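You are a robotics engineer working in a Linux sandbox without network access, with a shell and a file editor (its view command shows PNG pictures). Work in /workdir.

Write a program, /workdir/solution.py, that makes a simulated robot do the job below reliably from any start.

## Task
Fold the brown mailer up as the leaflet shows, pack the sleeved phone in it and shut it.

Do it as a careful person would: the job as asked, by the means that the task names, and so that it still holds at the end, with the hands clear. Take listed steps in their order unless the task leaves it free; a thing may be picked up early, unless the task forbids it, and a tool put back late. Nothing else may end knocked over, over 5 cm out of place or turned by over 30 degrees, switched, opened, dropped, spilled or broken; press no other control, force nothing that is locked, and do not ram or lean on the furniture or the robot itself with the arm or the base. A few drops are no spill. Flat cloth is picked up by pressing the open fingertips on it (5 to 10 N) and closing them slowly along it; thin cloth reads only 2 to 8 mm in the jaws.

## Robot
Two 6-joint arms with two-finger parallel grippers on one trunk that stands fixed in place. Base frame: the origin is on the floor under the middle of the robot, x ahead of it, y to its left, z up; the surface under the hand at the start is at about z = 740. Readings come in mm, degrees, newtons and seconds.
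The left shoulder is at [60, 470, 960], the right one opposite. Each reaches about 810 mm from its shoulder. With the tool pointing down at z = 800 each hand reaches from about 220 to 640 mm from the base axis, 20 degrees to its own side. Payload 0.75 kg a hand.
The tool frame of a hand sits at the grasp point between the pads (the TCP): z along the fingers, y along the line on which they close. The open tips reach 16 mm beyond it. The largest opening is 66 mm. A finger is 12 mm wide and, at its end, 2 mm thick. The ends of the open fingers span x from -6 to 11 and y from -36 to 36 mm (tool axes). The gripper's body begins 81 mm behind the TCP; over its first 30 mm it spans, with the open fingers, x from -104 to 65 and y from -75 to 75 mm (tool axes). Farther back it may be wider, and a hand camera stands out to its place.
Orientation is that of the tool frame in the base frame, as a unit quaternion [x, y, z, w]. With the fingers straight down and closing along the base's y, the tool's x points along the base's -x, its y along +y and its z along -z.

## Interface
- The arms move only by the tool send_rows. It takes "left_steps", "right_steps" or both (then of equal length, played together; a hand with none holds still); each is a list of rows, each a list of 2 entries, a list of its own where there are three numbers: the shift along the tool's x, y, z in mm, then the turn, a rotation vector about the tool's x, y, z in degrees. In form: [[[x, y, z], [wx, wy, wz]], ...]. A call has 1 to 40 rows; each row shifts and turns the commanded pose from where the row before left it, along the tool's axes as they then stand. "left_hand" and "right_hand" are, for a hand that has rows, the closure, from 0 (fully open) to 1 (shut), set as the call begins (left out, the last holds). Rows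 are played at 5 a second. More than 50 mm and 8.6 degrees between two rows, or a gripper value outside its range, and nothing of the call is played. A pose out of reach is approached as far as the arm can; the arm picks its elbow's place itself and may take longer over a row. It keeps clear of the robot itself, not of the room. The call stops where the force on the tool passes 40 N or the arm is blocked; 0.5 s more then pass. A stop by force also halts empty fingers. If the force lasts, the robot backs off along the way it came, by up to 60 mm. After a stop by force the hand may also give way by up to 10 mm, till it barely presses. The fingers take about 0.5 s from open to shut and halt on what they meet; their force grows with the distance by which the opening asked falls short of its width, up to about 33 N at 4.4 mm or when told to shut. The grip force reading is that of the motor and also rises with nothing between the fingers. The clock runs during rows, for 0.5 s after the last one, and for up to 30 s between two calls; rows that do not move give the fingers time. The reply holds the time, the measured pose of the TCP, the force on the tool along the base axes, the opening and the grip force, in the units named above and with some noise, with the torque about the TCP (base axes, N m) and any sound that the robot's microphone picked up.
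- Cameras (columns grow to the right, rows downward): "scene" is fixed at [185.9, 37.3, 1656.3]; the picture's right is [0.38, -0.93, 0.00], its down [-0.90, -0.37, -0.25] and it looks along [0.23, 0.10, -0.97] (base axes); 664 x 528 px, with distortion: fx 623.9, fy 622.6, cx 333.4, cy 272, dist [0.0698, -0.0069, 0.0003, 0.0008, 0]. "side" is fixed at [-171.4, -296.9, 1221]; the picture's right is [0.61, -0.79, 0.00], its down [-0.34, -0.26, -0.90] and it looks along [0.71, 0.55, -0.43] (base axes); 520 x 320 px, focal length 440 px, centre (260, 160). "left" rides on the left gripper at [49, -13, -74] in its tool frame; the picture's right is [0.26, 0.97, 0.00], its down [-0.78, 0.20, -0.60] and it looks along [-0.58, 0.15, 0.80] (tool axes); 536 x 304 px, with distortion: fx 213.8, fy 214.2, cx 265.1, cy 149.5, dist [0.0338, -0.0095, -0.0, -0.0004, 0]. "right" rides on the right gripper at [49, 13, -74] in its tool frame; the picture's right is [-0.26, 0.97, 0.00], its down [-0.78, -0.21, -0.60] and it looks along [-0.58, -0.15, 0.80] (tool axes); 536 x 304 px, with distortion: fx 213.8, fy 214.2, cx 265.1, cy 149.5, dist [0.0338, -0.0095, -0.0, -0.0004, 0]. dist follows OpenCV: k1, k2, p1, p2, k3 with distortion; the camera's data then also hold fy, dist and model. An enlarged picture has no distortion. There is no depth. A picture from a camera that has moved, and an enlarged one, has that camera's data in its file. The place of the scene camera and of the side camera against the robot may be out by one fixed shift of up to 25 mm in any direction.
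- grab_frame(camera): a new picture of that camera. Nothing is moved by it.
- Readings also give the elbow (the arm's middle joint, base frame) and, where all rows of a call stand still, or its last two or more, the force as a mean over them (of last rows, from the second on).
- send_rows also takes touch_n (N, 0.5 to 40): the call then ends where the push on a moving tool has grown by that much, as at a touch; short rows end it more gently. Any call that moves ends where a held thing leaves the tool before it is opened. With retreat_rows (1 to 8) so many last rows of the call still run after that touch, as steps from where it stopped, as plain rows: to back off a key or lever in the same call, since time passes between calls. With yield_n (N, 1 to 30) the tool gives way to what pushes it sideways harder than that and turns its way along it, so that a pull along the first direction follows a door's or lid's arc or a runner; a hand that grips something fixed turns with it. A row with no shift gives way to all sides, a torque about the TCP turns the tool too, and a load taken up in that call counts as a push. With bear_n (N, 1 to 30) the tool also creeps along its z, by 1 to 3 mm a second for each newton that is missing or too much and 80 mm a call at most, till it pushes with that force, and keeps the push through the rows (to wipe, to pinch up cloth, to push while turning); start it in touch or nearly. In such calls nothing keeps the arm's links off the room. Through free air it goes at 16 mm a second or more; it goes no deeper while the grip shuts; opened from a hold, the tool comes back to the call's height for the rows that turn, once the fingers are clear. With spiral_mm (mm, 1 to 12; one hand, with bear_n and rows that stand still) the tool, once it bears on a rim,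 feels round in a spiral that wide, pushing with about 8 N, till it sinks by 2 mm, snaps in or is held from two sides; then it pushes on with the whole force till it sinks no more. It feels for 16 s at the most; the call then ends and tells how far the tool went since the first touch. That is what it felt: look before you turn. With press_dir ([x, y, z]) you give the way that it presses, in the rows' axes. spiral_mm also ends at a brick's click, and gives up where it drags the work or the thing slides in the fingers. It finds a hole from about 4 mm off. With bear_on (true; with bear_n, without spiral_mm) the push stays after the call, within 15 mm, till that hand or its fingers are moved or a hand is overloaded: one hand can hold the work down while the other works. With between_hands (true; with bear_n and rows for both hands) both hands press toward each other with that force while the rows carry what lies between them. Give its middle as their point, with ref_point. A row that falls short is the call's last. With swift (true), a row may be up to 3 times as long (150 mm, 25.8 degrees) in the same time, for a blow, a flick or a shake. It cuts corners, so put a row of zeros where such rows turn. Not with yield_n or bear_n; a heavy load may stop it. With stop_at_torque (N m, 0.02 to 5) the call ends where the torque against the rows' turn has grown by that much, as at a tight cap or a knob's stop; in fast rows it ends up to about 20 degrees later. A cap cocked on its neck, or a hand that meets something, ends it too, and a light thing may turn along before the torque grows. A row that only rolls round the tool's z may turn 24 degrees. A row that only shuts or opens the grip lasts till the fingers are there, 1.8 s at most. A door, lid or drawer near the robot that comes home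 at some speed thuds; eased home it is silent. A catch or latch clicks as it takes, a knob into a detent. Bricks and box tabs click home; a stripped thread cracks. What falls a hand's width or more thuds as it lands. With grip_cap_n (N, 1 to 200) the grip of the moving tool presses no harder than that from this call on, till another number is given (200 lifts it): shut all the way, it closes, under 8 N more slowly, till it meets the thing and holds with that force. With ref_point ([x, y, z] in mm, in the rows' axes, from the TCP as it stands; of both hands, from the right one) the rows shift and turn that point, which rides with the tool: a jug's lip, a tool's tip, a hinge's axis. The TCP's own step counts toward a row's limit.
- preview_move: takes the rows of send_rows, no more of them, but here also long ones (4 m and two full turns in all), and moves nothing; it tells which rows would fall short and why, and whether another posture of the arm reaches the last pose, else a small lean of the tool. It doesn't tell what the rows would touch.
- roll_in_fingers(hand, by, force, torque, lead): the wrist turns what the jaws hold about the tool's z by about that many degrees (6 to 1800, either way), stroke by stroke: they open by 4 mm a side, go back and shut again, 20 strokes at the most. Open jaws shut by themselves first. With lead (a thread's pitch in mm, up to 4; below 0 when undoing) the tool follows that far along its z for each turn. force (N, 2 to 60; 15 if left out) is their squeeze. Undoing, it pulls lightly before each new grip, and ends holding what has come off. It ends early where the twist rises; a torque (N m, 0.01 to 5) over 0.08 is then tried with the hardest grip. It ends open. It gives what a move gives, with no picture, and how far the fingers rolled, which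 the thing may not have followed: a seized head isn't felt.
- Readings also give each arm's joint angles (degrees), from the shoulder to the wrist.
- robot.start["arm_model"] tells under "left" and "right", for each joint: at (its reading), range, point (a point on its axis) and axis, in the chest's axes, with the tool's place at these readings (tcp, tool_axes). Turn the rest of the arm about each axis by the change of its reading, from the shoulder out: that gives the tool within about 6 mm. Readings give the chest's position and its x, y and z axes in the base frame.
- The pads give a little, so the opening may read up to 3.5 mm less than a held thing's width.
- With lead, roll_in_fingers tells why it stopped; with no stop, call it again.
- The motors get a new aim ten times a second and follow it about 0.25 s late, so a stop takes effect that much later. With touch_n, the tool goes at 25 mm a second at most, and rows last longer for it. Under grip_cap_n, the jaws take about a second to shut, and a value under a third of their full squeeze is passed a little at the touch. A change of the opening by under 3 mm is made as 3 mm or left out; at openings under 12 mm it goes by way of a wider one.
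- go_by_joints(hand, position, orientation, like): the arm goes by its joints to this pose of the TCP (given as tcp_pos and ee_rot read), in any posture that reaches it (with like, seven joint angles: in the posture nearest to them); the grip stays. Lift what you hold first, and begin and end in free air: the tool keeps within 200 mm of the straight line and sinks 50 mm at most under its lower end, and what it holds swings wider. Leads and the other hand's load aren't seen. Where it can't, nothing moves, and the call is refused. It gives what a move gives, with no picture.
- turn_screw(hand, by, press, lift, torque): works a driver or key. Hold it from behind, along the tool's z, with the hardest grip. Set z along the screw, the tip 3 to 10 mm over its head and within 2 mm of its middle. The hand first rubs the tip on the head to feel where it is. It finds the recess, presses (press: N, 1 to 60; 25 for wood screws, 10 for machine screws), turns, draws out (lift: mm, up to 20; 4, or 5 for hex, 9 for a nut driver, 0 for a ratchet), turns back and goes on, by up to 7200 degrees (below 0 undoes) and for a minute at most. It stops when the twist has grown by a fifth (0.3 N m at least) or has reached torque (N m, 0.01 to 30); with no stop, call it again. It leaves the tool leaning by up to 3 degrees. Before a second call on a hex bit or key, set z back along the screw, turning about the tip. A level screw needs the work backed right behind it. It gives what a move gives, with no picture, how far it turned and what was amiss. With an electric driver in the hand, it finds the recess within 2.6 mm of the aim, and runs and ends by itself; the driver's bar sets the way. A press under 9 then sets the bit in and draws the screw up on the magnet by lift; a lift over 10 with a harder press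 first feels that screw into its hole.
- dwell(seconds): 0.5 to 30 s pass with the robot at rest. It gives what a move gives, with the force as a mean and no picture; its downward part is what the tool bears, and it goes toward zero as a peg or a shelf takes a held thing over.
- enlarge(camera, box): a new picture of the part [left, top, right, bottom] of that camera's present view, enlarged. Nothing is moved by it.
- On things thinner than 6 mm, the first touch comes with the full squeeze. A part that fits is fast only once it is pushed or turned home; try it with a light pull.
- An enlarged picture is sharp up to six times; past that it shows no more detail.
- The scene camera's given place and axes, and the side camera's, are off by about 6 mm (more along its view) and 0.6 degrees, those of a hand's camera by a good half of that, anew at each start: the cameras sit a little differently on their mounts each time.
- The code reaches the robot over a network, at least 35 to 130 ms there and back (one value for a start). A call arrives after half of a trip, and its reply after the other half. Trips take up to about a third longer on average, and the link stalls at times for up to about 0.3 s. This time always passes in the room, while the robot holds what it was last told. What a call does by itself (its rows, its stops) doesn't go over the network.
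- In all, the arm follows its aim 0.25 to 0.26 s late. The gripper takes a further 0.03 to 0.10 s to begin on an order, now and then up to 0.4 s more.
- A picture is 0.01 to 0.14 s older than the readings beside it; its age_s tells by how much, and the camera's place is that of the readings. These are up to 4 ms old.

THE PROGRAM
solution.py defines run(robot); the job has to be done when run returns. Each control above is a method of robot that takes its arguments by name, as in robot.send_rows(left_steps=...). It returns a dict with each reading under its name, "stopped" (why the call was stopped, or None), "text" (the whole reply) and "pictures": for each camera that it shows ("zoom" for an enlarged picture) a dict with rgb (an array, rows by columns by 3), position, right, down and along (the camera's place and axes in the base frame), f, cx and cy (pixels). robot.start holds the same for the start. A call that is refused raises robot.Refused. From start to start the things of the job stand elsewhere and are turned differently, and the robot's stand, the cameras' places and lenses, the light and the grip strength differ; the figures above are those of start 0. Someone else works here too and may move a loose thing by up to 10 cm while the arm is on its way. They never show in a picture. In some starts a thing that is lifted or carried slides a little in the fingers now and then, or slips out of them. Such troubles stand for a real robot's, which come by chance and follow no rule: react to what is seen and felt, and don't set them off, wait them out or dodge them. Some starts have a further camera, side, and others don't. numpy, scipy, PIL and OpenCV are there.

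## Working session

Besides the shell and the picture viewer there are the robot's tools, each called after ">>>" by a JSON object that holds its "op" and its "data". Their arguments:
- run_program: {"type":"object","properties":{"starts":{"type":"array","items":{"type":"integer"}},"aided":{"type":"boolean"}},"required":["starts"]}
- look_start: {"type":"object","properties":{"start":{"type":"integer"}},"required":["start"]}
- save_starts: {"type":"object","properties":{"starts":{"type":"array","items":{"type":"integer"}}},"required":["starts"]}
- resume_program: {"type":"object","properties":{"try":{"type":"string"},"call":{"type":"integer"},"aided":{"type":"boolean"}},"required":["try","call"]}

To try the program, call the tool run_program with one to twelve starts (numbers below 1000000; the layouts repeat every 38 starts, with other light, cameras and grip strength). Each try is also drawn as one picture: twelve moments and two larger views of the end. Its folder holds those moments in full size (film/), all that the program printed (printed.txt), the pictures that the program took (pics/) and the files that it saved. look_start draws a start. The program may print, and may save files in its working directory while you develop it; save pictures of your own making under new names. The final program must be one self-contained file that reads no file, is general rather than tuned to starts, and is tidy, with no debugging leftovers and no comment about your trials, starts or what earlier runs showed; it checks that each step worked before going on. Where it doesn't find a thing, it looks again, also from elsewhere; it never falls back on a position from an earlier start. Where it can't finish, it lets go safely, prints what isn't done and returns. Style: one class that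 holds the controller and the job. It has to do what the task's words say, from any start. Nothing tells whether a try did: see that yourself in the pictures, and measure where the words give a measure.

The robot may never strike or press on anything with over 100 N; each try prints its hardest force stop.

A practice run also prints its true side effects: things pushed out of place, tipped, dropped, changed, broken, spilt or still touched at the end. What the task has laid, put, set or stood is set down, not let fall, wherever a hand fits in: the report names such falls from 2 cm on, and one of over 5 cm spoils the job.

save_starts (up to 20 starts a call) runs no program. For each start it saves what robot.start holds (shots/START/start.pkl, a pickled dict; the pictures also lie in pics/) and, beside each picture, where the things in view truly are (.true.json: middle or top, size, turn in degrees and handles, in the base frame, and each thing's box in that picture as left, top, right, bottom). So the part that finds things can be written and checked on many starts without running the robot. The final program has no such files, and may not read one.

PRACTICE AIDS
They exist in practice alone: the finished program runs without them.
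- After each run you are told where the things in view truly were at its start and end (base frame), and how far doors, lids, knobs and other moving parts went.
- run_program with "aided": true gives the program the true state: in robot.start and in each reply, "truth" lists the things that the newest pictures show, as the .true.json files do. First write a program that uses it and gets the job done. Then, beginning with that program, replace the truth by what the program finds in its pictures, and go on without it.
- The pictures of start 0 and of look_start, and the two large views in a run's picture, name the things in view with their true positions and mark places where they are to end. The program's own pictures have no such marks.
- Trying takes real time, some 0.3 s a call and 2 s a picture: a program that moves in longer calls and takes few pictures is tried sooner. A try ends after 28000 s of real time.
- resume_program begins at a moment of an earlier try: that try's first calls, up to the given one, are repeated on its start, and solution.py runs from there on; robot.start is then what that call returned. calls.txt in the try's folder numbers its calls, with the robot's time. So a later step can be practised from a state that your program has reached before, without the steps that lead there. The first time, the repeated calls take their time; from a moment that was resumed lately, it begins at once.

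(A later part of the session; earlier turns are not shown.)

```bash
cd /workdir; cat src/a_base.py
```

```text
"""Fold the brown mailer, pack the sleeved phone in it and shut it.

Lengths are in mm, angles in degrees and forces in N. The mailer's frame has its
origin under the middle of the base panel, x along its length and y toward the lid.
"""
import math

import cv2
import numpy as np
from scipy.ndimage import gaussian_filter, map_coordinates
from scipy.optimize import least_squares
from scipy.spatial.transform import Rotation

inv = np.linalg.inv
norm = np.linalg.norm


# ---------------------------------------------------------------- geometry

def sin(a):
    return np.sin(np.radians(a))


def cos(a):
    return np.cos(np.radians(a))


def wrap(a):
    return (a + 180) % 360 - 180


def rot(x=0., y=0., z=0.):
    """Rotation matrix of a rotation vector."""
    angle = math.sqrt(x * x + y * y + z * z)
    if angle < 1e-9:
        return np.eye(3)
    k = np.array([[0, -z, y], [z, 0, -x], [-y, x, 0]]) / angle
    return np.eye(3) + sin(angle) * k + (1 - cos(angle)) * k @ k


def rotvec(matrix):
    return np.degrees(Rotation.from_matrix(matrix).as_rotvec())


def pose(position=(0, 0, 0), turn=np.eye(3)):
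    result = np.eye(4)
    result[:3, :3], result[:3, 3] = turn, position
    return result


def apply(frame, points):
    return np.asarray(points, float) @ frame[:3, :3].T + frame[:3, 3]


def on_table(x, y, yaw):
    return pose((x, y, TABLE), rot(z=yaw))


def yaw_of(frame):
    return math.degrees(math.atan2(frame[1, 0], frame[0, 0]))


def steps(first, last, size):
    """Evenly spaced values after `first` up to `last`, at most `size` apart."""
    return np.linspace(first, last, max(1, math.ceil(abs(last - first) / size)) + 1)[1:]


def between(start, end, mm=8, degrees=3):
    """Poses on the table that lead evenly from one to another, both included."""
    shift, turn = end[:2, 3] - start[:2, 3], wrap(yaw_of(end) - yaw_of(start))
    count = math.ceil(max(1, norm(shift) / mm, abs(turn) / degrees))
    return [on_table(*(start[:2, 3] + shift * t), yaw_of(start) + turn * t) for t in np.linspace(0, 1, count + 1)]


# ---------------------------------------------------------------- the arms

TABLE = 740.
HANDS = ('left', 'right')
SIDE = {'left': 1, 'right': -1}
OTHER = {'left': 'right', 'right': 'left'}
OPEN = 66.
TIP = np.array([3.5, 0, 16])
JOINT_RANGE = np.array([[-175, 175], [-104, 71], [2, 178], [-175, 175], [11, 126], [-175, 175]])
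JOINT_STIFFNESS = np.radians([150, 265, 240, 70, 82, 50])   # N m per degree
CAMERA_MOUNT = {'left': pose((48.7, -12.85, -73.7), rot(-31.14, -23.96, 72.43)),
                'right': pose((48.7, 12.85, -73.7), rot(-25.67, -33.37, 100.79))}


class Trouble(Exception):
    """A move was stopped or cannot be made."""


def links(hand, q):
    """Frames of the six joints and of the tool."""
    s = SIDE[hand]
    frames = [pose((60, 470 * s, 960), rot(z=-s * q[0]))]
    for shift, turn in (((0, 0, 0), rot(y=q[1])), ((59.55, 0, 300), rot(y=q[2] - 90)),
                        ((200, 0, 0), rot(x=-s * q[3])), ((100, 0, 0), rot(y=q[4])),
                        ((100, 0, 0), rot(x=-s * q[5])), ((99.7, 0, 0), rot(y=90))):
        frames.append(frames[-1] @ pose(shift, turn))
    return frames


def tool_pose(hand, q):
    return links(hand, q)[-1]


def joints_for(hand, target):
    """Joint angles for a tool pose, with the wrist bent downward."""
    s = SIDE[hand]
    upper, slant = math.hypot(59.55, 300), math.degrees(math.atan2(59.55, 300))
    wrist = target[:3, 3] - 199.7 * target[:3, 2] - (60, 470 * s, 960)
    out, far = math.hypot(*wrist[:2]), norm(wrist)
    spread = (upper ** 2 + far ** 2 - 300 ** 2) / (2 * upper * far)
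    if spread > 1:
        raise Trouble(f'the {hand} hand cannot reach so far')
    up = math.atan2(wrist[2], out) + math.acos(spread)
    q1 = -s * math.degrees(math.atan2(wrist[1], wrist[0]))
    q2 = 90 - math.degrees(up) - slant
    q3 = 90 - q2 - math.degrees(math.atan2(wrist[2] - upper * math.sin(up), out - upper * math.cos(up)))
    r = (rot(z=-s * q1) @ rot(y=q2 + q3 - 90)).T @ target[:3, :3] @ rot(y=-90)
    return np.array([q1, q2, q3, -s * math.degrees(math.atan2(r[1, 0], -r[2, 0])),
                     math.degrees(math.acos(np.clip(r[0, 0], -1, 1))),
                     -s * math.degrees(math.atan2(r[0, 1], r[0, 2]))])


def leeway(q):
    """Distance of the nearest joint from the end of its range."""
    return min((q - JOINT_RANGE[:, 0]).min(), (JOINT_RANGE[:, 1] - q).min())


def overdrive(hand, q, heading, force, point):
    """How far to command each joint beyond q to beat sag and friction and to push with a force."""
    frames, s = links(hand, q), SIDE[hand]
    elbow, wrist = (math.hypot(*(frames[i][:2, 3] - frames[0][:2, 3])) / 1000 for i in (2, 4))
    sag = np.array([0, .21 + .25 * elbow + 2.3 * wrist, .21 + .37 * (wrist - elbow), 0, .02, 0])
    friction = np.array([.15, .61 + 1.84 * elbow + .2 * wrist, .41, .14, .17, .17])
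    contact = apply(frames[-1], point)
    torque = [sign * np.cross(frame[:3, axis], contact - frame[:3, 3]) @ force / 1000
              for frame, axis, sign in zip(frames, (2, 1, 1, 0, 1, 0), (-s, 1, 1, -s, 1, -s))]
    return heading * friction - sag + torque / JOINT_STIFFNESS


def aim(azimuth, dip, roll=0.):
    """Tool axes with the fingers along an azimuth, dipped below level; at roll 0 the jaws are level."""
    return rot(z=azimuth) @ rot(y=dip - 90) @ np.diag([-1., 1, -1]) @ rot(z=roll)


def upright(hand, position, heading, lean):
    """Tool axes with the fingers down, leant so that they point away from the shoulder."""
    away = np.asarray(position[:2]) - (60, 470 * SIDE[hand])
    away = away * lean / norm(away)
    return rot(away[1], -away[0]) @ aim(heading, 90)


def leaning(x, y, heading):
    """Tool axes with the fingers down and the wrist leant toward x and y by so many degrees."""
    return rot(-y, x) @ aim(heading, 90)


def room(hand, poses):
    """The least leeway of the joints over some tool poses."""
    try:
        return min(leeway(joints_for(hand, target)) for target in poses)
    except Trouble:
        return -99


def place(position, axes, point=TIP):
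    """Tool pose that brings a point of the tool to a position."""
    return pose(np.asarray(position, float) - axes @ point, axes)


def fingertip(finger, opening, back=0.):
    """Point on the pad of a finger (+1 or -1 along the tool's y), `back` mm from its end."""
    return np.array([3.5, finger * opening / 2, 16 - back])


def line(start, end, mm, degrees):
    """Tool poses that take the fingertips straight from one pose to another."""
    turn = rotvec(end[:3, :3] @ start[:3, :3].T)
    first, last = apply(start, TIP), apply(end, TIP)
    count = max(1, math.ceil(norm(last - first) / mm), math.ceil(norm(turn) / degrees))
    return [place(first + (last - first) * t, rot(*turn * t) @ start[:3, :3]) for t in steps(0, count, 1) / count]


# ---------------------------------------------------------------- the mailer

CARD = 2.8
MID = CARD / 2


def mirrored(half):
    return half + [(-x, y) for x, y in half[::-1] if x]


def die_cut():
    """For each panel: its parent, a point on its crease, the crease's axis and its flat outline."""
    ear = [(90, 56.4), (135.5, 56.6), (139.2, 60.6), (139.2, 81), (114.3, 95.2), (90, 96.8)]
    inner = [(145.1, 51.2), (187.3, 48.3), (187.3, 38.5), (190.1, 36.7), (190.1, 19.5), (187.3, 17.7)]
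    wing = [(82, 101.3), (87.7, 102.4), (93.7, 106), (99.6, 112.3), (105.6, 121), (111.5, 132.3),
            (117.5, 145.8), (117.5, 184.5), (82, 196.8)]
    across = lambda half: half + [(x, -y) for x, y in half[::-1]]
    panels = {
        'base': (None, None, None, mirrored([(93.2, -54), (93.2, 54)])),
        'front': ('base', (0, -54), (-1, 0),
                  mirrored([(0, -88.3), (5.4, -89.7), (9.4, -93.6), (10.8, -99), (90, -99), (90, -54)])),
        'back': ('base', (0, 54), (1, 0), mirrored([(90, 54), (90, 99)])),
        'lid': ('back', (0, 99), (1, 0), mirrored([(82, 99), (82, 203.5)])),
        'tuck': ('lid', (0, 203.5), (1, 0),
                 mirrored([(77.2, 203.5), (77.2, 220.5), (75.5, 229), (70.8, 236), (63.6, 240.8), (55.2, 242.5)]))}
    for hand in HANDS:
        s = -SIDE[hand]
        for name, parent, crease, outline in (
                ('outer', 'base', 93.2, across([(93.2, 54), (98.5, 55.3), (138.2, 55.3)])),
                ('top', f'{hand} outer', 138.2, across([(138.2, 51.2), (145.1, 51.2)])),
                ('inner', f'{hand} top', 145.1, across(inner)),
                ('front ear', 'front', 90, [(x, -y) for x, y in ear]),
                ('back ear', 'back', 90, ear),
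                ('wing', 'lid', 82, wing)):
            panels[f'{hand} {name}'] = (parent, (s * crease, 0), (0, -s), [(s * x, y) for x, y in outline])
    return panels


PANELS = die_cut()


def panel_frames(box, angles):
    """Frames that carry each panel from the flat blank to its place."""
    frames = {'base': box}
    for name, (parent, crease, axis, _) in PANELS.items():
        if parent:
            turn = rot(axis[0] * angles.get(name, 0), axis[1] * angles.get(name, 0))
            pivot = np.array([*crease, MID])
            frames[name] = frames[parent] @ pose(pivot - turn @ pivot, turn)
    return frames


def span(lengths, angles):
    """End of a chain of panels, as inward distance from its first crease and height."""
    slopes = np.cumsum(angles)
    return np.array([-np.dot(lengths, cos(slopes)), MID + np.dot(lengths, sin(slopes))])


def side_span(total):
    """End of a side flap when its three creases are bent by so much in all."""
    top, inner = (np.interp(total, (12, 30, 118, 200, 270), share) for share in ((0, 5, 8, 55, 90), (12, 17, 20, 55, 90)))
    return span((45, 6.9, 42.2), (max(0, total - top - inner), top, min(inner, total)))
```

```bash
cd /workdir; cat src/c_motion.py
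```

```text
class MailerJob:
    """The controller of both arms and the job that they do."""

    def __init__(self, robot):
        self.robot = robot
        self.reply = robot.start
        self.zero = {h: np.zeros(6) for h in HANDS}       # true joint angles minus their readings
        self.mount = dict(CAMERA_MOUNT)
        self.command, self.goal, self.heading, self.force = {}, {}, {}, {}
        self.contact = {h: TIP for h in HANDS}            # the point of each tool that pushes
        self.opening = {h: OPEN for h in HANDS}
        self.gate = {h: None for h in HANDS}              # where a hand at work came in
        for hand in HANDS:
            self.adopt(hand)
        self.box = None
        self.angle = dict.fromkeys(PANELS, 0.)

    # ------------------------------------------------------------ moving the arms

    def read_pose(self, hand):
        return pose(self.reply[hand + '_tcp_pos'], Rotation.from_quat(self.reply[hand + '_ee_rot']).as_matrix())

    def joints(self, hand):
        return joints_for(hand, self.read_pose(hand)) + self.zero[hand]

    def where(self, hand):
        """The true pose of a tool."""
        return tool_pose(hand, self.joints(hand))

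    def wanted(self, hand):
        return tool_pose(hand, self.goal[hand])

    def adopt(self, hand):
        """Take the measured pose as the commanded one."""
        self.command[hand], self.goal[hand] = self.read_pose(hand), self.joints(hand)
        self.heading[hand], self.force[hand] = np.zeros(6), np.zeros(3)

    def solve(self, hand, target):
        q = joints_for(hand, target)
        if leeway(q) < 0:
            raise Trouble(f'a joint of the {hand} arm would pass its range')
        return q

    def commands(self, hand, path, forces=None):
        """The poses to command for a path of joint angles, pushing with the given forces (base axes)."""
        poses = []
        for q, force in zip(path, forces or [self.force[hand]] * len(path)):
            if abs(q - self.goal[hand]).max() > 60:
                raise Trouble(f'the {hand} wrist would flip')
            self.heading[hand] = np.clip(self.heading[hand] + (q - self.goal[hand]) / .04, -1, 1)
            self.goal[hand], self.force[hand] = q, np.asarray(force, float)
            extra = overdrive(hand, q, self.heading[hand], self.force[hand], self.contact[hand])
            poses.append(tool_pose(hand, q - self.zero[hand] + extra))
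        return poses

    def send(self, commands, **options):
        """Play equally long lists of commanded poses for one hand or both."""
        rows = {hand: [] for hand in commands}
        for poses in zip(*commands.values()):
            changes = [inv(self.command[hand]) @ target for hand, target in zip(commands, poses)]
            parts = max(math.ceil(max(norm(c[:3, 3]) / 49, norm(rotvec(c[:3, :3])) / 8.5, 1)) for c in changes)
            for hand, target, change in zip(commands, poses, changes):
                shift, turn = change[:3, 3] / parts, rotvec(change[:3, :3]) / parts
                rows[hand] += [[(rot(*turn * i).T @ shift).tolist(), turn.tolist()] for i in range(parts)]
                self.command[hand] = target
        for first in range(0, len(rows[hand]), 40):
            self.reply = self.robot.send_rows(**{h + '_steps': rows[h][first:first + 40] for h in rows}, **options)
            cause = self.reply['stopped'] or next((k for k in self.reply if 'out of reach' in k), None)
            if cause:
                for either in HANDS:
                    self.adopt(either)
                raise Trouble(cause)

    def play(self, hand, path, forces=None, grip=None, **options):
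        """Go through joint angles, one a row."""
        if grip is not None:
            options[hand + '_hand'] = 1 - grip / OPEN
            self.opening[hand] = grip
        self.send({hand: self.commands(hand, path, forces)}, **options)

    def follow(self, hand, poses, forces=None, **options):
        """Go through tool poses and let the arm settle at the last."""
        path = [self.solve(hand, target) for target in poses]
        self.play(hand, path + path[-1:], forces and list(forces) + list(forces)[-1:], **options)

    def glide(self, hand, target, mm=25, degrees=7, **options):
        self.follow(hand, line(self.wanted(hand), target, mm, degrees), **options)

    def shift(self, hand, vector, mm=25, **options):
        self.glide(hand, pose(vector) @ self.wanted(hand), mm, **options)

    def stay(self, hand, rows=4, force=None, **options):
        """Keep the pose while the force changes or the fingers move."""
        before = self.force[hand]
        after = before if force is None else np.array(force, float)
        self.play(hand, [self.goal[hand]] * rows, [before + (after - before) * min(1, (i + 1) / 3) for i in range(rows)], **options)

    def swing(self, hand, target, **options):
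        """Go to a pose by the joints, through free air."""
        start, end = self.goal[hand], self.solve(hand, target)
        count = max(1, math.ceil((abs(end - start) / (6, 6, 6, 10, 8, 12)).max()))
        path = [start + (end - start) * t for t in steps(0, count, 1) / count] + [end]
        self.play(hand, path, [np.zeros(3)] * len(path), **options)

    def jump(self, hand, target):
        """Go to a pose by the robot's own joint move, which also sets the command anew."""
        q = self.solve(hand, target)
        command = tool_pose(hand, q - self.zero[hand])
        self.reply = self.robot.go_by_joints(
            hand=hand, position=command[:3, 3].tolist(),
            orientation=Rotation.from_matrix(command[:3, :3]).as_quat().tolist(),
            like=np.insert(q - self.zero[hand], 2, 0).tolist())
        self.adopt(hand)
        self.command[hand], self.goal[hand] = command, q

    def wait(self, seconds):
        self.reply = self.robot.dwell(seconds=seconds)

    def rest_pose(self, hand):
        return pose((270, 350 * SIDE[hand], 960), aim(-40 * SIDE[hand], 80))

    def enter(self, hand, target, opening, out=120, up=80):
        """Come to a pose near the work from above and from the hand's own side."""
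        self.gate[hand] = gate = pose((0, out * SIDE[hand], up)) @ target
        self.swing(hand, gate, grip=opening)
        self.glide(hand, target)

    def leave(self, hand, up=0):
        """Lift off the work, go out the way the hand came in, and rest."""
        if up:
            self.stay(hand, 3, force=(0, 0, 0))
            self.shift(hand, (0, 0, up), 12)
        if self.gate[hand] is not None:
            self.glide(hand, self.gate[hand])
            self.gate[hand] = None
        self.contact[hand] = TIP
        self.swing(hand, self.rest_pose(hand))

    def press(self, hand, target, force):
        """Set the fingertips down where a pose has them touch, and bear on that surface."""
        self.glide(hand, pose((0, 0, 6)) @ target, 10)
        self.glide(hand, pose((0, 0, -2)) @ target, 2)
        self.goal[hand] = self.joints(hand)
        self.stay(hand, force=(0, 0, -force))
```

```bash
cd /workdir; cat src/e_ops.py src/z_tail.py; cat dev/dj.py
```

```text
    # ------------------------------------------------------------ handling the mailer

    def at(self, position, axes, point=TIP):
        """Tool pose from a position and axes in the mailer's frame."""
        return self.box @ place(position, axes, point)

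    def along(self, vector):
        return self.box[:3, :3] @ np.asarray(vector, float)

    def hold(self, hand, x, y, axes, opening=OPEN, force=14, up=50):
        """Hold the card down with both fingertips."""
        corners = [np.array([u, v * (opening / 2 + 2), 16]) for u in (-2.5, 9.5) for v in (-1, 1)]
        low = min((axes @ corner)[2] for corner in corners)
        self.contact[hand] = np.mean([corner for corner in corners if (axes @ corner)[2] < low + .1], axis=0)
        target = self.at((x, y, CARD), axes, self.contact[hand])
        self.enter(hand, pose((0, 0, up)) @ target, opening)
        self.press(hand, target, force)

    def drag(self, spots, route, force=7):
        """Press on the flat blank at a spot for each hand, and slide it through the poses of a route."""
        def tool(hand, box, lean=None):
            spot = apply(box, (*spots[hand], CARD))
            return place(spot, upright(hand, spot, 0, leans[hand] if lean is None else lean))

        leans = {hand: max(range(0, 36, 5), key=lambda lean: min(20, room(hand, [tool(hand, box, lean) for box in route])))
                 for hand in spots}
        for hand in spots:
            self.contact[hand] = TIP
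            self.enter(hand, pose((0, 0, 30)) @ tool(hand, route[0]), 12, out=50, up=60)
            self.press(hand, tool(hand, route[0]), force)
        commands = {}
        for hand in spots:
            height = pose((0, 0, self.wanted(hand)[2, 3] - tool(hand, route[0])[2, 3]))
            poses = [height @ tool(hand, box) for box in route]
            moves = np.diff([p[:3, 3] for p in poses], axis=0)
            forces = [force * (.6 * move / max(1, norm(move)) - (0, 0, 1)) for move in moves]
            path = [self.solve(hand, p) for p in poses[1:]]
            commands[hand] = self.commands(hand, path + path[-1:] * 3, forces + forces[-1:] * 2 + [(0, 0, -force)])
        self.send(commands)
        self.dbg('dragged', 'left'); self.dbg('dragged', 'right')
        for hand in spots:
            self.gate[hand] = pose((0, 50 * SIDE[hand], 90)) @ self.wanted(hand)
            self.leave(hand, up=25)

    def flap_tool(self, crease, inward, roll):
        """For a flap on a crease: a function from (inward distance, height, dip, finger point) to a tool
        pose with the jaws across the crease, and the sign of the outer finger."""
        axis = np.array([cos(inward), sin(inward), 0])
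        outer = -np.sign(aim(inward, 90, roll)[:, 1] @ axis)
        return (lambda a, z, dip, point: self.at(np.array([*crease, z]) + a * axis, aim(inward, dip, roll), point)), outer

    def pry(self, hand, crease, inward, roll, reach, angle, press=22, squeeze=15, slant=.3):
        """Pinch a flat flap between its edge and a fingertip on the card, and tip it up off the table."""
        tool, outer = self.flap_tool(crease, inward, roll)
        opening = reach + 18
        self.contact[hand] = inner = fingertip(-outer, opening)
        level = -math.degrees(CARD / opening) - slant
        start = tool(opening - reach - 5, CARD, 90 + level, inner)
        self.enter(hand, pose((0, 0, 30)) @ start, opening, out=60)
        self.press(hand, start, press)
        self.dbg('pressed', hand)
        self.stay(hand, 7, grip=reach - 6, grip_cap_n=squeeze)
        self.dbg('pinched', hand)
        width = self.reply[hand + '_opening']
        pivot = apply(self.wanted(hand), fingertip(-outer, width))
        tilt = lambda a: place(pivot, tool(0, 0, 90 + a, TIP)[:3, :3], fingertip(-outer, width))
        most = angle * reach / width + level
        for part in np.array_split(steps(level, most, 1.5), 2):
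            self.follow(hand, [tilt(a) for a in part])
            self.dbg('lifted', hand)
        self.wait(6)
        self.dbg('held', hand)
        self.follow(hand, [tilt(a) for a in steps(most, most / 2, 2)])
        self.stay(hand, 4, force=(0, 0, -3), grip=OPEN, grip_cap_n=200)
        self.leave(hand, up=30)

    def bend(self, hand, poses, forces, calls):
        """Follow poses against a load, in several calls, and make up for the arm's give after each."""
        extra = np.zeros(3)
        for part in np.array_split(np.arange(len(poses)), calls):
            self.follow(hand, [pose(extra) @ poses[i] for i in part], [forces[i] for i in part])
            point = self.contact[hand]
            extra = np.clip(extra + .7 * (apply(poses[part[-1]], point) - apply(self.where(hand), point)), -10, 10)
            self.dbg('bend', hand)
        return extra

    def raise_flap(self, hand, crease, inward, axes, edge, first, last, force, opening=30, overlap=7):
        """Get a finger behind the edge of a flap and carry the flap round its crease."""
        way = np.array([cos(inward), sin(inward), 0])
        outer = -np.sign(axes[:, 1] @ (way + (0, 0, 1)))
        dip = math.degrees(math.atan2(-outer * axes[:, 1] @ way, -outer * axes[2, 1]))
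        self.contact[hand] = point = fingertip(outer, opening)

        def at(angle):
            tip = overlap if first > 30 else min(overlap, 7 + angle - first)
            slope = max(angle, dip)
            a, z = edge(angle) - MID * np.array([sin(angle), cos(angle)]) + tip * np.array([cos(slope), -sin(slope)])
            return self.at(np.array([*crease, max(z, 3)]) + a * way, axes, point)

        start, axis = at(first), self.along(way)
        size = max(3, 250 / norm(edge(0)))
        self.enter(hand, pose(-20 * axis + (0, 0, 15 + overlap)) @ start, opening, out=30)
        self.glide(hand, pose(-20 * axis) @ start, 8)
        self.glide(hand, start, 6)
        self.dbg('under', hand)
        angles = steps(first, last, size)
        forces = [force * min(1, (a - first) / 12) * (sin(a) * axis + (0, 0, cos(a))) for a in angles]
        extra = self.bend(hand, [at(a) for a in angles], forces, 4)
        self.follow(hand, [pose(extra) @ at(last)])
        self.wait(12)
        self.dbg('held', hand)
        angles = steps(last, max(first, .5 * last), size)
        self.follow(hand, [at(a) for a in angles], [np.zeros(3)] * len(angles))
        self.shift(hand, -15 * axis + (0, 0, 10))
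        self.dbg('off', hand)
        self.shift(hand, (0, 0, 15 + overlap))
        self.gate[hand] = pose((0, 60 * SIDE[hand], 60)) @ self.wanted(hand)
        self.leave(hand)

    def carry(self, hand, spot, azimuth, route, squeeze=15, opening=30):
        """Take a thing by a wall, at a spot in its frame, and slide it through the poses of a route."""
        def tool(thing, heading, lean):
            position = apply(thing, spot)
            return place(position, upright(hand, position, yaw_of(thing) + heading, lean))

        heading, lean = max(((azimuth + turn, lean) for lean in (0, 6, 12) for turn in (0, 180)),
                            key=lambda way: min(12, room(hand, [tool(thing, *way) for thing in route])))
        self.enter(hand, pose((0, 0, 50)) @ tool(route[0], heading, lean), opening, out=60, up=50)
        self.glide(hand, tool(route[0], heading, lean), 10)
        self.stay(hand, 7, grip=0, grip_cap_n=squeeze)
        self.dbg('gripped', hand)
        self.follow(hand, [tool(thing, heading, lean) for thing in route])
        self.stay(hand, 4, grip=opening - 6, grip_cap_n=200)
        self.shift(hand, (0, 0, 50), 12)
        self.gate[hand] = pose((0, 80 * SIDE[hand], 50)) @ self.wanted(hand)
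        self.leave(hand)

    def ear_pose(self, hand, end, angle):
        """Where the shut fingers push an ear that stands at an angle."""
        s, name = -SIDE[hand], f'{hand} {end} ear'
        frame = panel_frames(self.box, {**self.angle, name: angle})[name]
        if end == 'front':
            spot, lean = (s * 126, -70, 0), (s * 10, 0)
        else:
            spot, lean = (s * 128, 70, 0), (s * 44, np.interp(angle, (100, 150), (0, -10)))
        axes = self.box[:3, :3] @ leaning(*lean, -90)
        corners = np.array([(x, y * half, z) for xs, half, z in (((-2.5, 9.5), 2, 16), ((-10, 12.5), 11, -6))
                            for x in xs for y in (-1, 1)])
        depth = ((corners - TIP) @ axes.T @ frame[:3, 2]).max()
        return place(apply(frame, spot) - depth * frame[:3, 2], axes), frame[:3, 2]

    def fold_ear(self, hand, end, last):
        """Push an ear round its crease, past where it is to stand, and let it spring back."""
        name = f'{hand} {end} ear'
        first = self.angle[name]
        start, _ = self.ear_pose(hand, end, first - 14)
        self.contact[hand] = TIP
        self.enter(hand, pose(-25 * start[:3, 2] + (0, 0, 30)) @ start, 0, out=60, up=40)
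        self.glide(hand, start, 10)
        angles = steps(first - 14, last, 6)
        poses, normals = zip(*(self.ear_pose(hand, end, a) for a in angles))
        extra = self.bend(hand, poses, [2 * (a > first) * normal for a, normal in zip(angles, normals)], 3)
        self.follow(hand, [pose(extra) @ poses[-1]])
        self.wait(10)
        self.dbg('held', hand)
        angles = steps(last, .45 * last, 6)
        self.follow(hand, [self.ear_pose(hand, end, a)[0] for a in angles], [np.zeros(3)] * len(angles))
        self.shift(hand, -25 * self.wanted(hand)[:3, 2] + (0, 0, 30))
        self.dbg('off', hand)
        self.leave(hand)

    def roll_over(self, hand, first):
        """Roll the top of a side flap over the ears, and pinch the double wall till its tabs click."""
        s = -SIDE[hand]
        inward = self.along((-s, 0, 0))
        inner = np.sign(leaning(0, 0, -90)[0, 1] * -s)

        def at(total, lean, opening, back=11):
            a, z = side_span(total) - MID * np.array([sin(total), cos(total)]) + back * np.array([cos(total), -sin(total)])
            point = fingertip(inner, opening + 4 * np.interp(total, (200, 250), (1, 0)))
            return self.at((s * (93.2 - a), -8, z), leaning(s * lean, 0, -90), point)

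        start = at(first, 22, 60)
        self.contact[hand] = fingertip(inner, 60)
        self.enter(hand, pose(-22 * inward + (0, 0, 25)) @ start, 60, out=30, up=40)
        self.glide(hand, pose(-22 * inward + (0, 0, 0)) @ start, 8)
        angles = steps(first - 6, 205, 6)
        forces = [3 * (sin(a) * inward + (0, 0, cos(a))) for a in angles]
        self.bend(hand, [at(a, np.interp(a, (130, 205), (22, 21)), 60) for a in angles], forces, 3)
        for total, lean, opening in ((212, 18, 50), (220, 15, 38), (232, 11, 29), (245, 7, 22), (258, 3, 16), (270, 0, 10)):
            self.contact[hand] = TIP
            self.glide(hand, at(total, lean, opening), 4, 2, grip=opening)
            self.dbg(f'roll {total}', hand)
        self.stay(hand, 6, force=(0, 0, 0), grip=0)
        self.dbg('pinched', hand)
        self.stay(hand, 5, grip=26)
        self.dbg('opened', hand)
        self.shift(hand, (0, 0, 60), 12)
        self.gate[hand] = pose((0, 80 * SIDE[hand], 40)) @ self.wanted(hand)
        self.leave(hand)


def run(robot):
    MailerJob(robot).run()
"""dev wrapper round the assembled job"""
import glob,pickle,numpy as np
src=''.join(open(f).read() for f in sorted(glob.glob('/workdir/src/[a-y]_*.py'))); open('/workdir/dev/job.py','w').write(src)
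from job import *
np.set_printoptions(precision=1,suppress=True,linewidth=220)
NM={'front wall':'front','back wall':'back','lid':'lid','tuck flap':'tuck'}
for h in HANDS: NM.update({f'{h} {a}':f'{h} {b}' for a,b in {'outer wall':'outer','wall top':'top','inner wall':'inner','front ear':'front ear','back ear':'back ear','lid wing':'wing'}.items()})
SH=lambda n:''.join(w[0].upper() if w in HANDS else w[0]+'e' if w in('front','back') and 'ear' in n else '' if w=='ear' else w for w in n.split())
def fit_truth(T):
    A=[];B=[]
    if 'brown mailer' not in T: return None
    A.append((0,0)); B.append(T['brown mailer']['centre'][:2]); y0=T['brown mailer']['yaw']
    for k,p in (('front wall',(0,-54)),('back wall',(0,54)),('left outer wall',(-93.2,0)),('right outer wall',(93.2,0))):
        if 'brown mailer '+k in T: A.append(p); B.append(T['brown mailer '+k]['pivot'][:2])
    A=np.c_[np.array(A,float),np.zeros(len(A))]; B=np.array(B)
    x=least_squares(lambda x:np.r_[(apply(on_table(*x),A)[:,:2]-B).ravel(),x[2]-y0],[*B[0],y0]).x
    return on_table(*x)
class Dev(MailerJob):
    quiet=False
    def truth(s,*cams):
        T={}
        for c in cams:
            for t in s.robot.grab_frame(camera=c).get('truth',[]): T[t['name']]=t
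        return T,{NM[k[13:]]:t['now'] for k,t in T.items() if k[13:] in NM}
    def dbg(s,tag,hand=None,cams=None):
        if s.quiet: return
        T,a=s.truth(*(cams or ([hand] if hand else ['scene']))); m=T.get('brown mailer',{}); o=''
        if hand:
            Mi=inv(s.box); w=s.reply[hand+'_opening']; c=s.contact[hand]; c=np.array([c[0],np.sign(c[1])*w/2,c[2]])
            o=f"pt {apply(Mi@s.where(hand),c)} err {apply(Mi@s.where(hand),TIP)-apply(Mi@s.wanted(hand),TIP)} w {w} g {s.reply[hand+'_gripper_force']} F {s.reply[hand+'_ft_force']@s.box[:3,:3]} oF {s.reply[OTHER[hand]+'_ft_force']@s.box[:3,:3]}"
        last=getattr(s,'_a',{}); print(tag,o,{SH(k):v for k,v in a.items() if abs(v-last.get(k,0))>1.2},*([m['centre'],m['yaw'],m['tilt']] if m else [])); s._a={**last,**{k:v for k,v in a.items() if abs(v-last.get(k,0))>1.2}}
    def send(s,*a,**k):
        try: super().send(*a,**k)
        finally:
            for k_,v in s.reply.items():
                if 'sound' in k_ or 'heard' in k_ or 'micro' in k_: print('SOUND',k_,v)
    def tlook(s,*cams):
        T,a=s.truth('scene',*cams); s.T=T; b=fit_truth(T); s.box=s.box if b is None else b; s.angle.update(a)
        print('LOOK',s.box[:2,3],round(yaw_of(s.box),1),{SH(k):v for k,v in s.angle.items() if abs(v)>1})
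    def dump(s,name='state'):
        pickle.dump({a:v for a,v in s.__dict__.items() if a not in('robot','reply')},open(name+'.pkl','wb')); s.robot.dwell(seconds=.5); print('DUMP',name)
    def load(s,run,name='state'):
        s.__dict__.update(pickle.load(open(glob.glob(f'/workdir/runs/{run}*/{name}.pkl')[0],'rb')))
```

```bash
cd /workdir; cat dev/dry.py dev/opt.py dev/t1.py dev/t2.py; grep -n dwell runs/042_start25/calls.txt | tail -4; ls runs/042_start25 runs/042_start25/film; tail -30 runs/042_start25/printed.txt
```

```text
"""offline dry run: reach and clearances"""
from dj import *
from scipy.spatial import cKDTree
def _loft(secs,step):
    P=[]
    for (s0,*a),(s1,*b) in zip(secs,secs[1:]):
        for t in np.linspace(0,1,max(2,int((s1-s0)/step)+1)):
            x0,x1,y0,y1=np.array(a)*(1-t)+np.array(b)*t; z=16-(s0+(s1-s0)*t)
            xs=np.linspace(x0,x1,max(2,int((x1-x0)/step)+1)); ys=np.linspace(y0,y1,max(2,int((y1-y0)/step)+1))
            P+=[(x,y,z) for i,x in enumerate(xs) for j,y in enumerate(ys) if t in(0,1) or i in(0,len(xs)-1) or j in(0,len(ys)-1)]
    return np.array(P)
FING=_loft([(0,-2.5,9.5,0,2),(52,-20,17,3.2,25),(80,-30,22,5,31),(97,-30,25,5,31)],4)
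def _body(g):
    return np.vstack([_loft(s,9) for s in ([(97,-35,25,-75,75),(125,-35,25,-75,75)],[(125,-30,30,-30,30),(216,-30,30,-30,30)],[(105,-104,-60,-23,23),(160,-104,-60,-23,23)],
      [(130,-60,-30,-15,15),(170,-60,-30,-15,15)],[(90,42,65,-13*g-12,-13*g+12),(115,25,65,-13*g-12,-13*g+12)])])
BODY={h:_body(SIDE[h]) for h in HANDS}
def fingers(w): return np.vstack([FING+[0,w/2,0],(FING+[0,w/2,0])*[1,-1,1]])
def poly_dist(P,o):
    a=np.array(o,float); b=np.roll(a,-1,0); e=b-a; keep=(e*e).sum(1)>1e-9; a=a[keep]; e=e[keep]; b=b[keep]
    d=P[:,None,:2]-a; t=np.clip((d*e).sum(2)/(e*e).sum(1),0,1); r=np.linalg.norm(d-t[...,None]*e,axis=2).min(1)
    y=P[:,None,1]; ins=(((a[:,1]>y)!=(b[:,1]>y))&(d[...,0]<e[:,0]*d[...,1]/np.where(e[:,1]==0,1e-9,e[:,1]))).sum(1)%2==1
    return np.hypot(np.where(ins,0,r),np.maximum(0,abs(P[:,2]-1.4)-1.4))
def panels_dist(P,F,skip=(),far=30):
    best=(far,'')
    for n,(_,_,_,o) in PANELS.items():
        if n in skip: continue
        L=apply(inv(F[n]),P); o=np.array(o); m=(abs(L[:,2])<best[0]+3)&(L[:,:2]>o.min(0)-best[0]).all(1)&(L[:,:2]<o.max(0)+best[0]).all(1)
        if m.any():
            d=poly_dist(L[m],o).min()
            if d<best[0]: best=(d,n)
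    return best
def cloud(h,M,w):
    f=fingers(w); b=apply(M,BODY[h])
    try:
        q=joints_for(h,M); F=links(h,q); arm=np.linspace(F[2][:3,3],F[4][:3,3],16); b=np.vstack([b,arm-[0,0,25],arm+[0,25,0],arm-[0,25,0]])
    except Trouble: q=None
    return apply(M,f[f[:,2]<10]),b,q
def report(h,M,w,box,ang,skip=()):
    F=panel_frames(box,ang); f,b,q=cloud(h,M,w); A=np.vstack([f,b])
    flat=tuple(n for n in PANELS if F[n][2,2]>.999 and abs(F[n][2,3]-TABLE)<2)
    slab=np.hypot(np.maximum(0,A[:,0]-170),np.maximum(0,np.maximum(A[:,2]-833,785-A[:,2]))).min()
    return dict(f=panels_dist(f,F,tuple(skip)+flat),b=panels_dist(b,F),tab=b[:,2].min()-740,slab=slab,q=q,xmax=A[:,0].max())
def apart(Ml,wl,Mr,wr):
    a=np.vstack(cloud('left',Ml,wl)[:2]); b=np.vstack(cloud('right',Mr,wr)[:2]); return cKDTree(a).query(b,distance_upper_bound=99)[0].min().clip(0,99)
def show(r): return f"fing {r['f'][0]:.0f} {SH(r['f'][1])} body {r['b'][0]:.0f} {SH(r['b'][1])} tab {r['tab']:.0f} slab {r['slab']:.0f} xmax {r['xmax']:.0f} q {None if r['q'] is None else np.round(r['q']).astype(int).tolist()}"
class Dry(Dev):
    skip=(); quiet=True; every=2
    def __init__(s,box,angle={}):
        s._g={h:joints_for(h,s.rest_pose(h)) for h in HANDS}; s.goal={}
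        class R: start={h+'_opening':66 for h in HANDS}
        super().__init__(R); s.box=box; s.angle.update(angle); s.worst={}; s.rows=0
    def read_pose(s,h): return tool_pose(h,s.goal.get(h,s._g[h]))
    def commands(s,h,path,forces=None):
        o=OTHER[h]
        for q in list(path)[::-s.every]:
            M=tool_pose(h,q); r=report(h,M,s.opening[h],s.box,s.angle,s.skip)
            for k,v in (('fing',r['f']),('body',r['b']),('tab',(r['tab'],'')),('slab',(r['slab'],'')),('-x',(-r['xmax'],'')),('lee',(leeway(q),f'j{1+np.argmin(np.minimum(q-JOINT_RANGE[:,0],JOINT_RANGE[:,1]-q))}')),
                ('hands',(apart(*((M,s.opening[h],s.wanted(o),s.opening[o]) if h=='left' else (s.wanted(o),s.opening[o],M,s.opening[h]))),''))):
                if k not in s.worst or v[0]<s.worst[k][0]: s.worst[k]=(v[0],h[0]+':'+SH(v[1]))
        s.rows+=len(path); return super().commands(h,path,forces)
    def send(s,c,**k):
        for h in HANDS: s.reply[h+'_opening']=s.opening[h]
    def jump(s,h,M): s.goal[h]=s.solve(h,M)
    def wait(s,t): s.rows+=5*t
    def dbg(s,tag,*a,**k): s.mark(tag)
    def mark(s,tag=''):
        if s.worst: print(f'{tag:10}',' | '.join(f'{k} {v:.0f} {n}' for k,(v,n) in s.worst.items()),f'| t {s.rows/5:.0f}')
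        s.worst={}
from dry import *
import itertools
def dp(stages,grids,score,pen=.6):
    """bottleneck path over a grid; score(stage,params)->margin"""
    from scipy.ndimage import maximum_filter
    shape=[len(g) for g in grids]; S=[np.array([score(a,p) for p in itertools.product(*grids)]).reshape(shape) for a in stages]
    V=[S[0]]
    for s in S[1:]: V.append(np.minimum(s,maximum_filter(V[-1],3,mode='nearest')))
    best=V[-1].max(); idx=np.unravel_index(np.argmax(np.where(V[-1]>=best,S[-1],-1e9)),shape); out=[]
    for k in range(len(S)-1,-1,-1):
        out.append((stages[k],[g[i] for g,i in zip(grids,idx)],round(S[k][idx])))
        if k:
            c=[tuple(np.clip(np.add(idx,d),0,np.array(shape)-1)) for d in itertools.product((0,-1,1),repeat=len(shape))]
            idx=max((i for i in c if V[k-1][i]>=best),key=lambda i:min(S[k-1][i],best+8)-pen*np.abs(np.subtract(i,idx)).sum())
    print('best',best); [print(o) for o in out[::-1]]
def margin(h,M,w,box,F,only,jw=1.5):
    try: q=joints_for(h,M)
    except Trouble: return -99
    l=leeway(q)*jw
    if l<-5: return l
    f=fingers(w); P=apply(M,np.vstack([f[f[:,2]<10][::3],BODY[h]]))
    slab=np.hypot(np.maximum(0,P[:,0]-170),np.maximum(0,np.maximum(P[:,2]-833,785-P[:,2]))).min()-10
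    return min(l,slab,panels_dist(P,F,[n for n in PANELS if n not in only])[0],P[len(f[f[:,2]<10][::3]):,2].min()-750)
from dry import *
A={'front':80,'back':75,'lid':7,'tuck':10,**{f'{h} {e} ear':88 for h in HANDS for e in('front','back')}}
for xc in (340,370):
  j=Dry(on_table(xc,15,-90),A); j.dbg=lambda *a:0
  for h in HANDS:
    o=OTHER[h]; s=-SIDE[h]; j.skip=()
    j.pry(h,(s*145.1,-6),90+s*90,-s*90,42.2,28); j.mark(f'pry'); j.dbg=lambda *a:0
    j.hold(o,-s*32,-8,leaning(-s*22,2,-90),0); j.mark('hold')
    j.raise_flap(h,(s*93.2,-6),90+s*90,leaning(s*42,0,-90+s*10),side_span,12,200,3.5,overlap=11); j.mark('raise')
    j.roll_over(h,115); j.mark('roll')
    j.leave(o,10); j.mark('leave'); j.angle.update({f'{h} {k}':90 for k in('outer','top','inner')})
from dry import *
for xc in (340,375):
 box=on_table(xc,0,-90)
 for lean in ((42,0),(42,6),(22,0),(10,0),(0,0)):
  for hd in (-105,-90,-75):
    print(xc,lean,hd,[joints_for('right',box@place((x,-4,z),leaning(*lean,hd),fingertip(-1,30)))[3:].round().astype(int).tolist() for x,z in ((205,5),(130,80),(55,45),(130,170))])
369:369 695.0 s dwell
378:378 708.7 s dwell
398:398 763.3 s dwell
407:407 783.1 s dwell
runs/042_start25:
calls.txt
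clear.pkl
film
film.png
pics
pried.pkl
printed.txt
raised.pkl
solution.py

runs/042_start25/film:
00_627s.png
01_661s.png
02_661s.png
03_665s.png
04_701s.png
05_701s.png
06_708s.png
07_708s.png
08_746s.png
09_782s.png
10_782s.png
11_783s.png
gripped pt [353.6 -20.1   7.6] err [ 0.  -0.6  2.1] w 2.2 g 32.7 F [ 0.5 -0.9  9.5] oF [ 0.5  2.9 -0.7] {} [343.0, 18.0, 742.0] -90.0 0
gripped pt [-34.1 -55.7  21.3] err [-4.1  0.3 -3.7] w 2.1 g 17.0 F [-2.2 -1.9  2. ] oF [-1.2  2.2 -2.4] {'front': 89.4} [343.0, 18.0, 741.0] -91.0 0
LOOK [351.2  38.5] -90.9 {'front': 88.4, 'back': 75, 'lid': 7, 'tuck': 9.5, 'Lfe': 84.8, 'Lbe': 91.0, 'Rfe': 87.1, 'Rbe': 90.6}
{'name': 'blue parts tray', 'centre': [359.0, -341.0, 745.0], 'size': [130.0, 190.0, 11.0], 'yaw': -129.0, 'tilt': 0, 'foot_top_z': [740.0, 751.0]}
DUMP clear
pressed pt [134.6  -4.4   3.9] err [ 0.6 -0.1 -0.1] w 59.8 g 0.0 F [-8.8  7.7 23.3] oF [ 2.5  1.9 -0.3] {} [351.0, 38.0, 741.0] -91.0 0
pinched pt [137.5  -5.8   4. ] err [-0.1 -1.6  0.1] w 52.6 g 12.2 F [-8.4  7.4 23. ] oF [ 0.8  1.6 -0.4] {} [350.0, 35.0, 741.0] -91.0 0
lifted pt [144.6  -6.8   4.2] err [ 3.4 -2.5 -0.1] w 45.4 g 15.7 F [ 5.1 -2.8 20.2] oF [ 1.1  1.7 -0.2] {'Rinner': 10.4, 'Rtop': 4.2} [350.0, 35.0, 742.0] -91.0 0
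lifted pt [144.5  -6.6   4.2] err [ 3.3 -2.3 -0.9] w 44.9 g 14.4 F [ 7.2 -3.2 20.9] oF [-0.   2.1  0.3] {'Rinner': 20.8} [350.0, 35.0, 742.0] -91.0 0
held pt [144.6  -6.5   4.2] err [ 3.2 -2.2 -0.9] w 44.7 g 12.9 F [ 6.4 -2.7 22.9] oF [ 1.2  1.6 -0.9] {} [350.0, 35.0, 741.0] -91.0 0
LOOK [352.9  48. ] -92.0 {'front': 88.3, 'back': 75, 'lid': 6.9, 'tuck': 9.5, 'Lfe': 84.7, 'Lbe': 90.9, 'Rtop': -1.3, 'Rinner': 7.6, 'Rfe': 87.1, 'Rbe': 90.6}
DUMP pried
under pt [185.1  -4.1   3.5] err [ 3.1  0.  -0.2] w 29.8 g 0.2 F [ 7.  -3.4  4.9] oF [-1.6 -2.5 17.8] {'Rinner': 7.9, 'Rtop': 0.2} [354.0, 46.0, 741.0] -92.0 0
bend pt [150.4  -5.4  60.3] err [-1.4 -1.5  1.8] w 30.0 g 1.3 F [ 1.8 -0.8 -4.8] oF [-1.4 -2.2 18.5] {'Rinner': 14.9, 'Rtop': 7.9, 'Router': 38.2} [354.0, 46.0, 741.0] -92.0 0
bend pt [92.5 -6.  81.1] err [-1.5 -3.  -0.5] w 29.8 g 0.2 F [ 5.9 -4.4  2.5] oF [-1.3 -2.5 19.5] {'front': 88.2, 'Router': 83.9, 'Rfe': 88.8} [355.0, 46.0, 741.0] -92.0 0
bend pt [62.5 -4.9 65.6] err [-0.7 -3.3 -1.3] w 29.5 g 0.1 F [ 4.8 -3.7  4.5] oF [-0.9 -2.8 19.9] {'Rinner': 21.9, 'Rtop': 43.9, 'Router': 90.6, 'Rfe': 90.2, 'Rbe': 94.1} [355.0, 46.0, 741.0] -92.0 0
bend pt [58.7 -3.9 42.6] err [ 0.4 -2.9  0.5] w 29.2 g 0.0 F [-0.4 -1.   8. ] oF [-0.3 -2.3 18.1] {'Rinner': 49.6, 'Rtop': 62.8, 'Rfe': 93.4, 'Rbe': 98.2} [355.0, 46.0, 741.0] -92.0 0
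held pt [56.9 -2.7 41.6] err [-0.6 -1.5  0.4] w 29.2 g 0.0 F [ 3.2 -3.6  8.5] oF [-0.6 -2.  19.1] {'Rinner': 46.1, 'Rtop': 66.9, 'back': 78.4} [355.0, 46.0, 741.0] -92.0 0
off pt [118.1  -4.8  93.3] err [-0.2 -0.9  0.9] w 29.8 g 0.2 F [-5.6  3.4 -4. ] oF [-0.6 -2.9 19.8] {'Rinner': 25.8, 'Rtop': 37.5, 'Router': 52.3, 'Rfe': 87.1, 'Rbe': 90.7} [355.0, 46.0, 741.0] -92.0 0
LOOK [355.  46.] -91.9 {'front': 88.1, 'back': 78.4, 'lid': 6.9, 'tuck': 9.5, 'Lfe': 84.6, 'Lbe': 90.8, 'Router': 52.3, 'Rtop': -1.3, 'Rinner': 25.8, 'Rfe': 87.1, 'Rbe': 90.7}
DUMP raised
```

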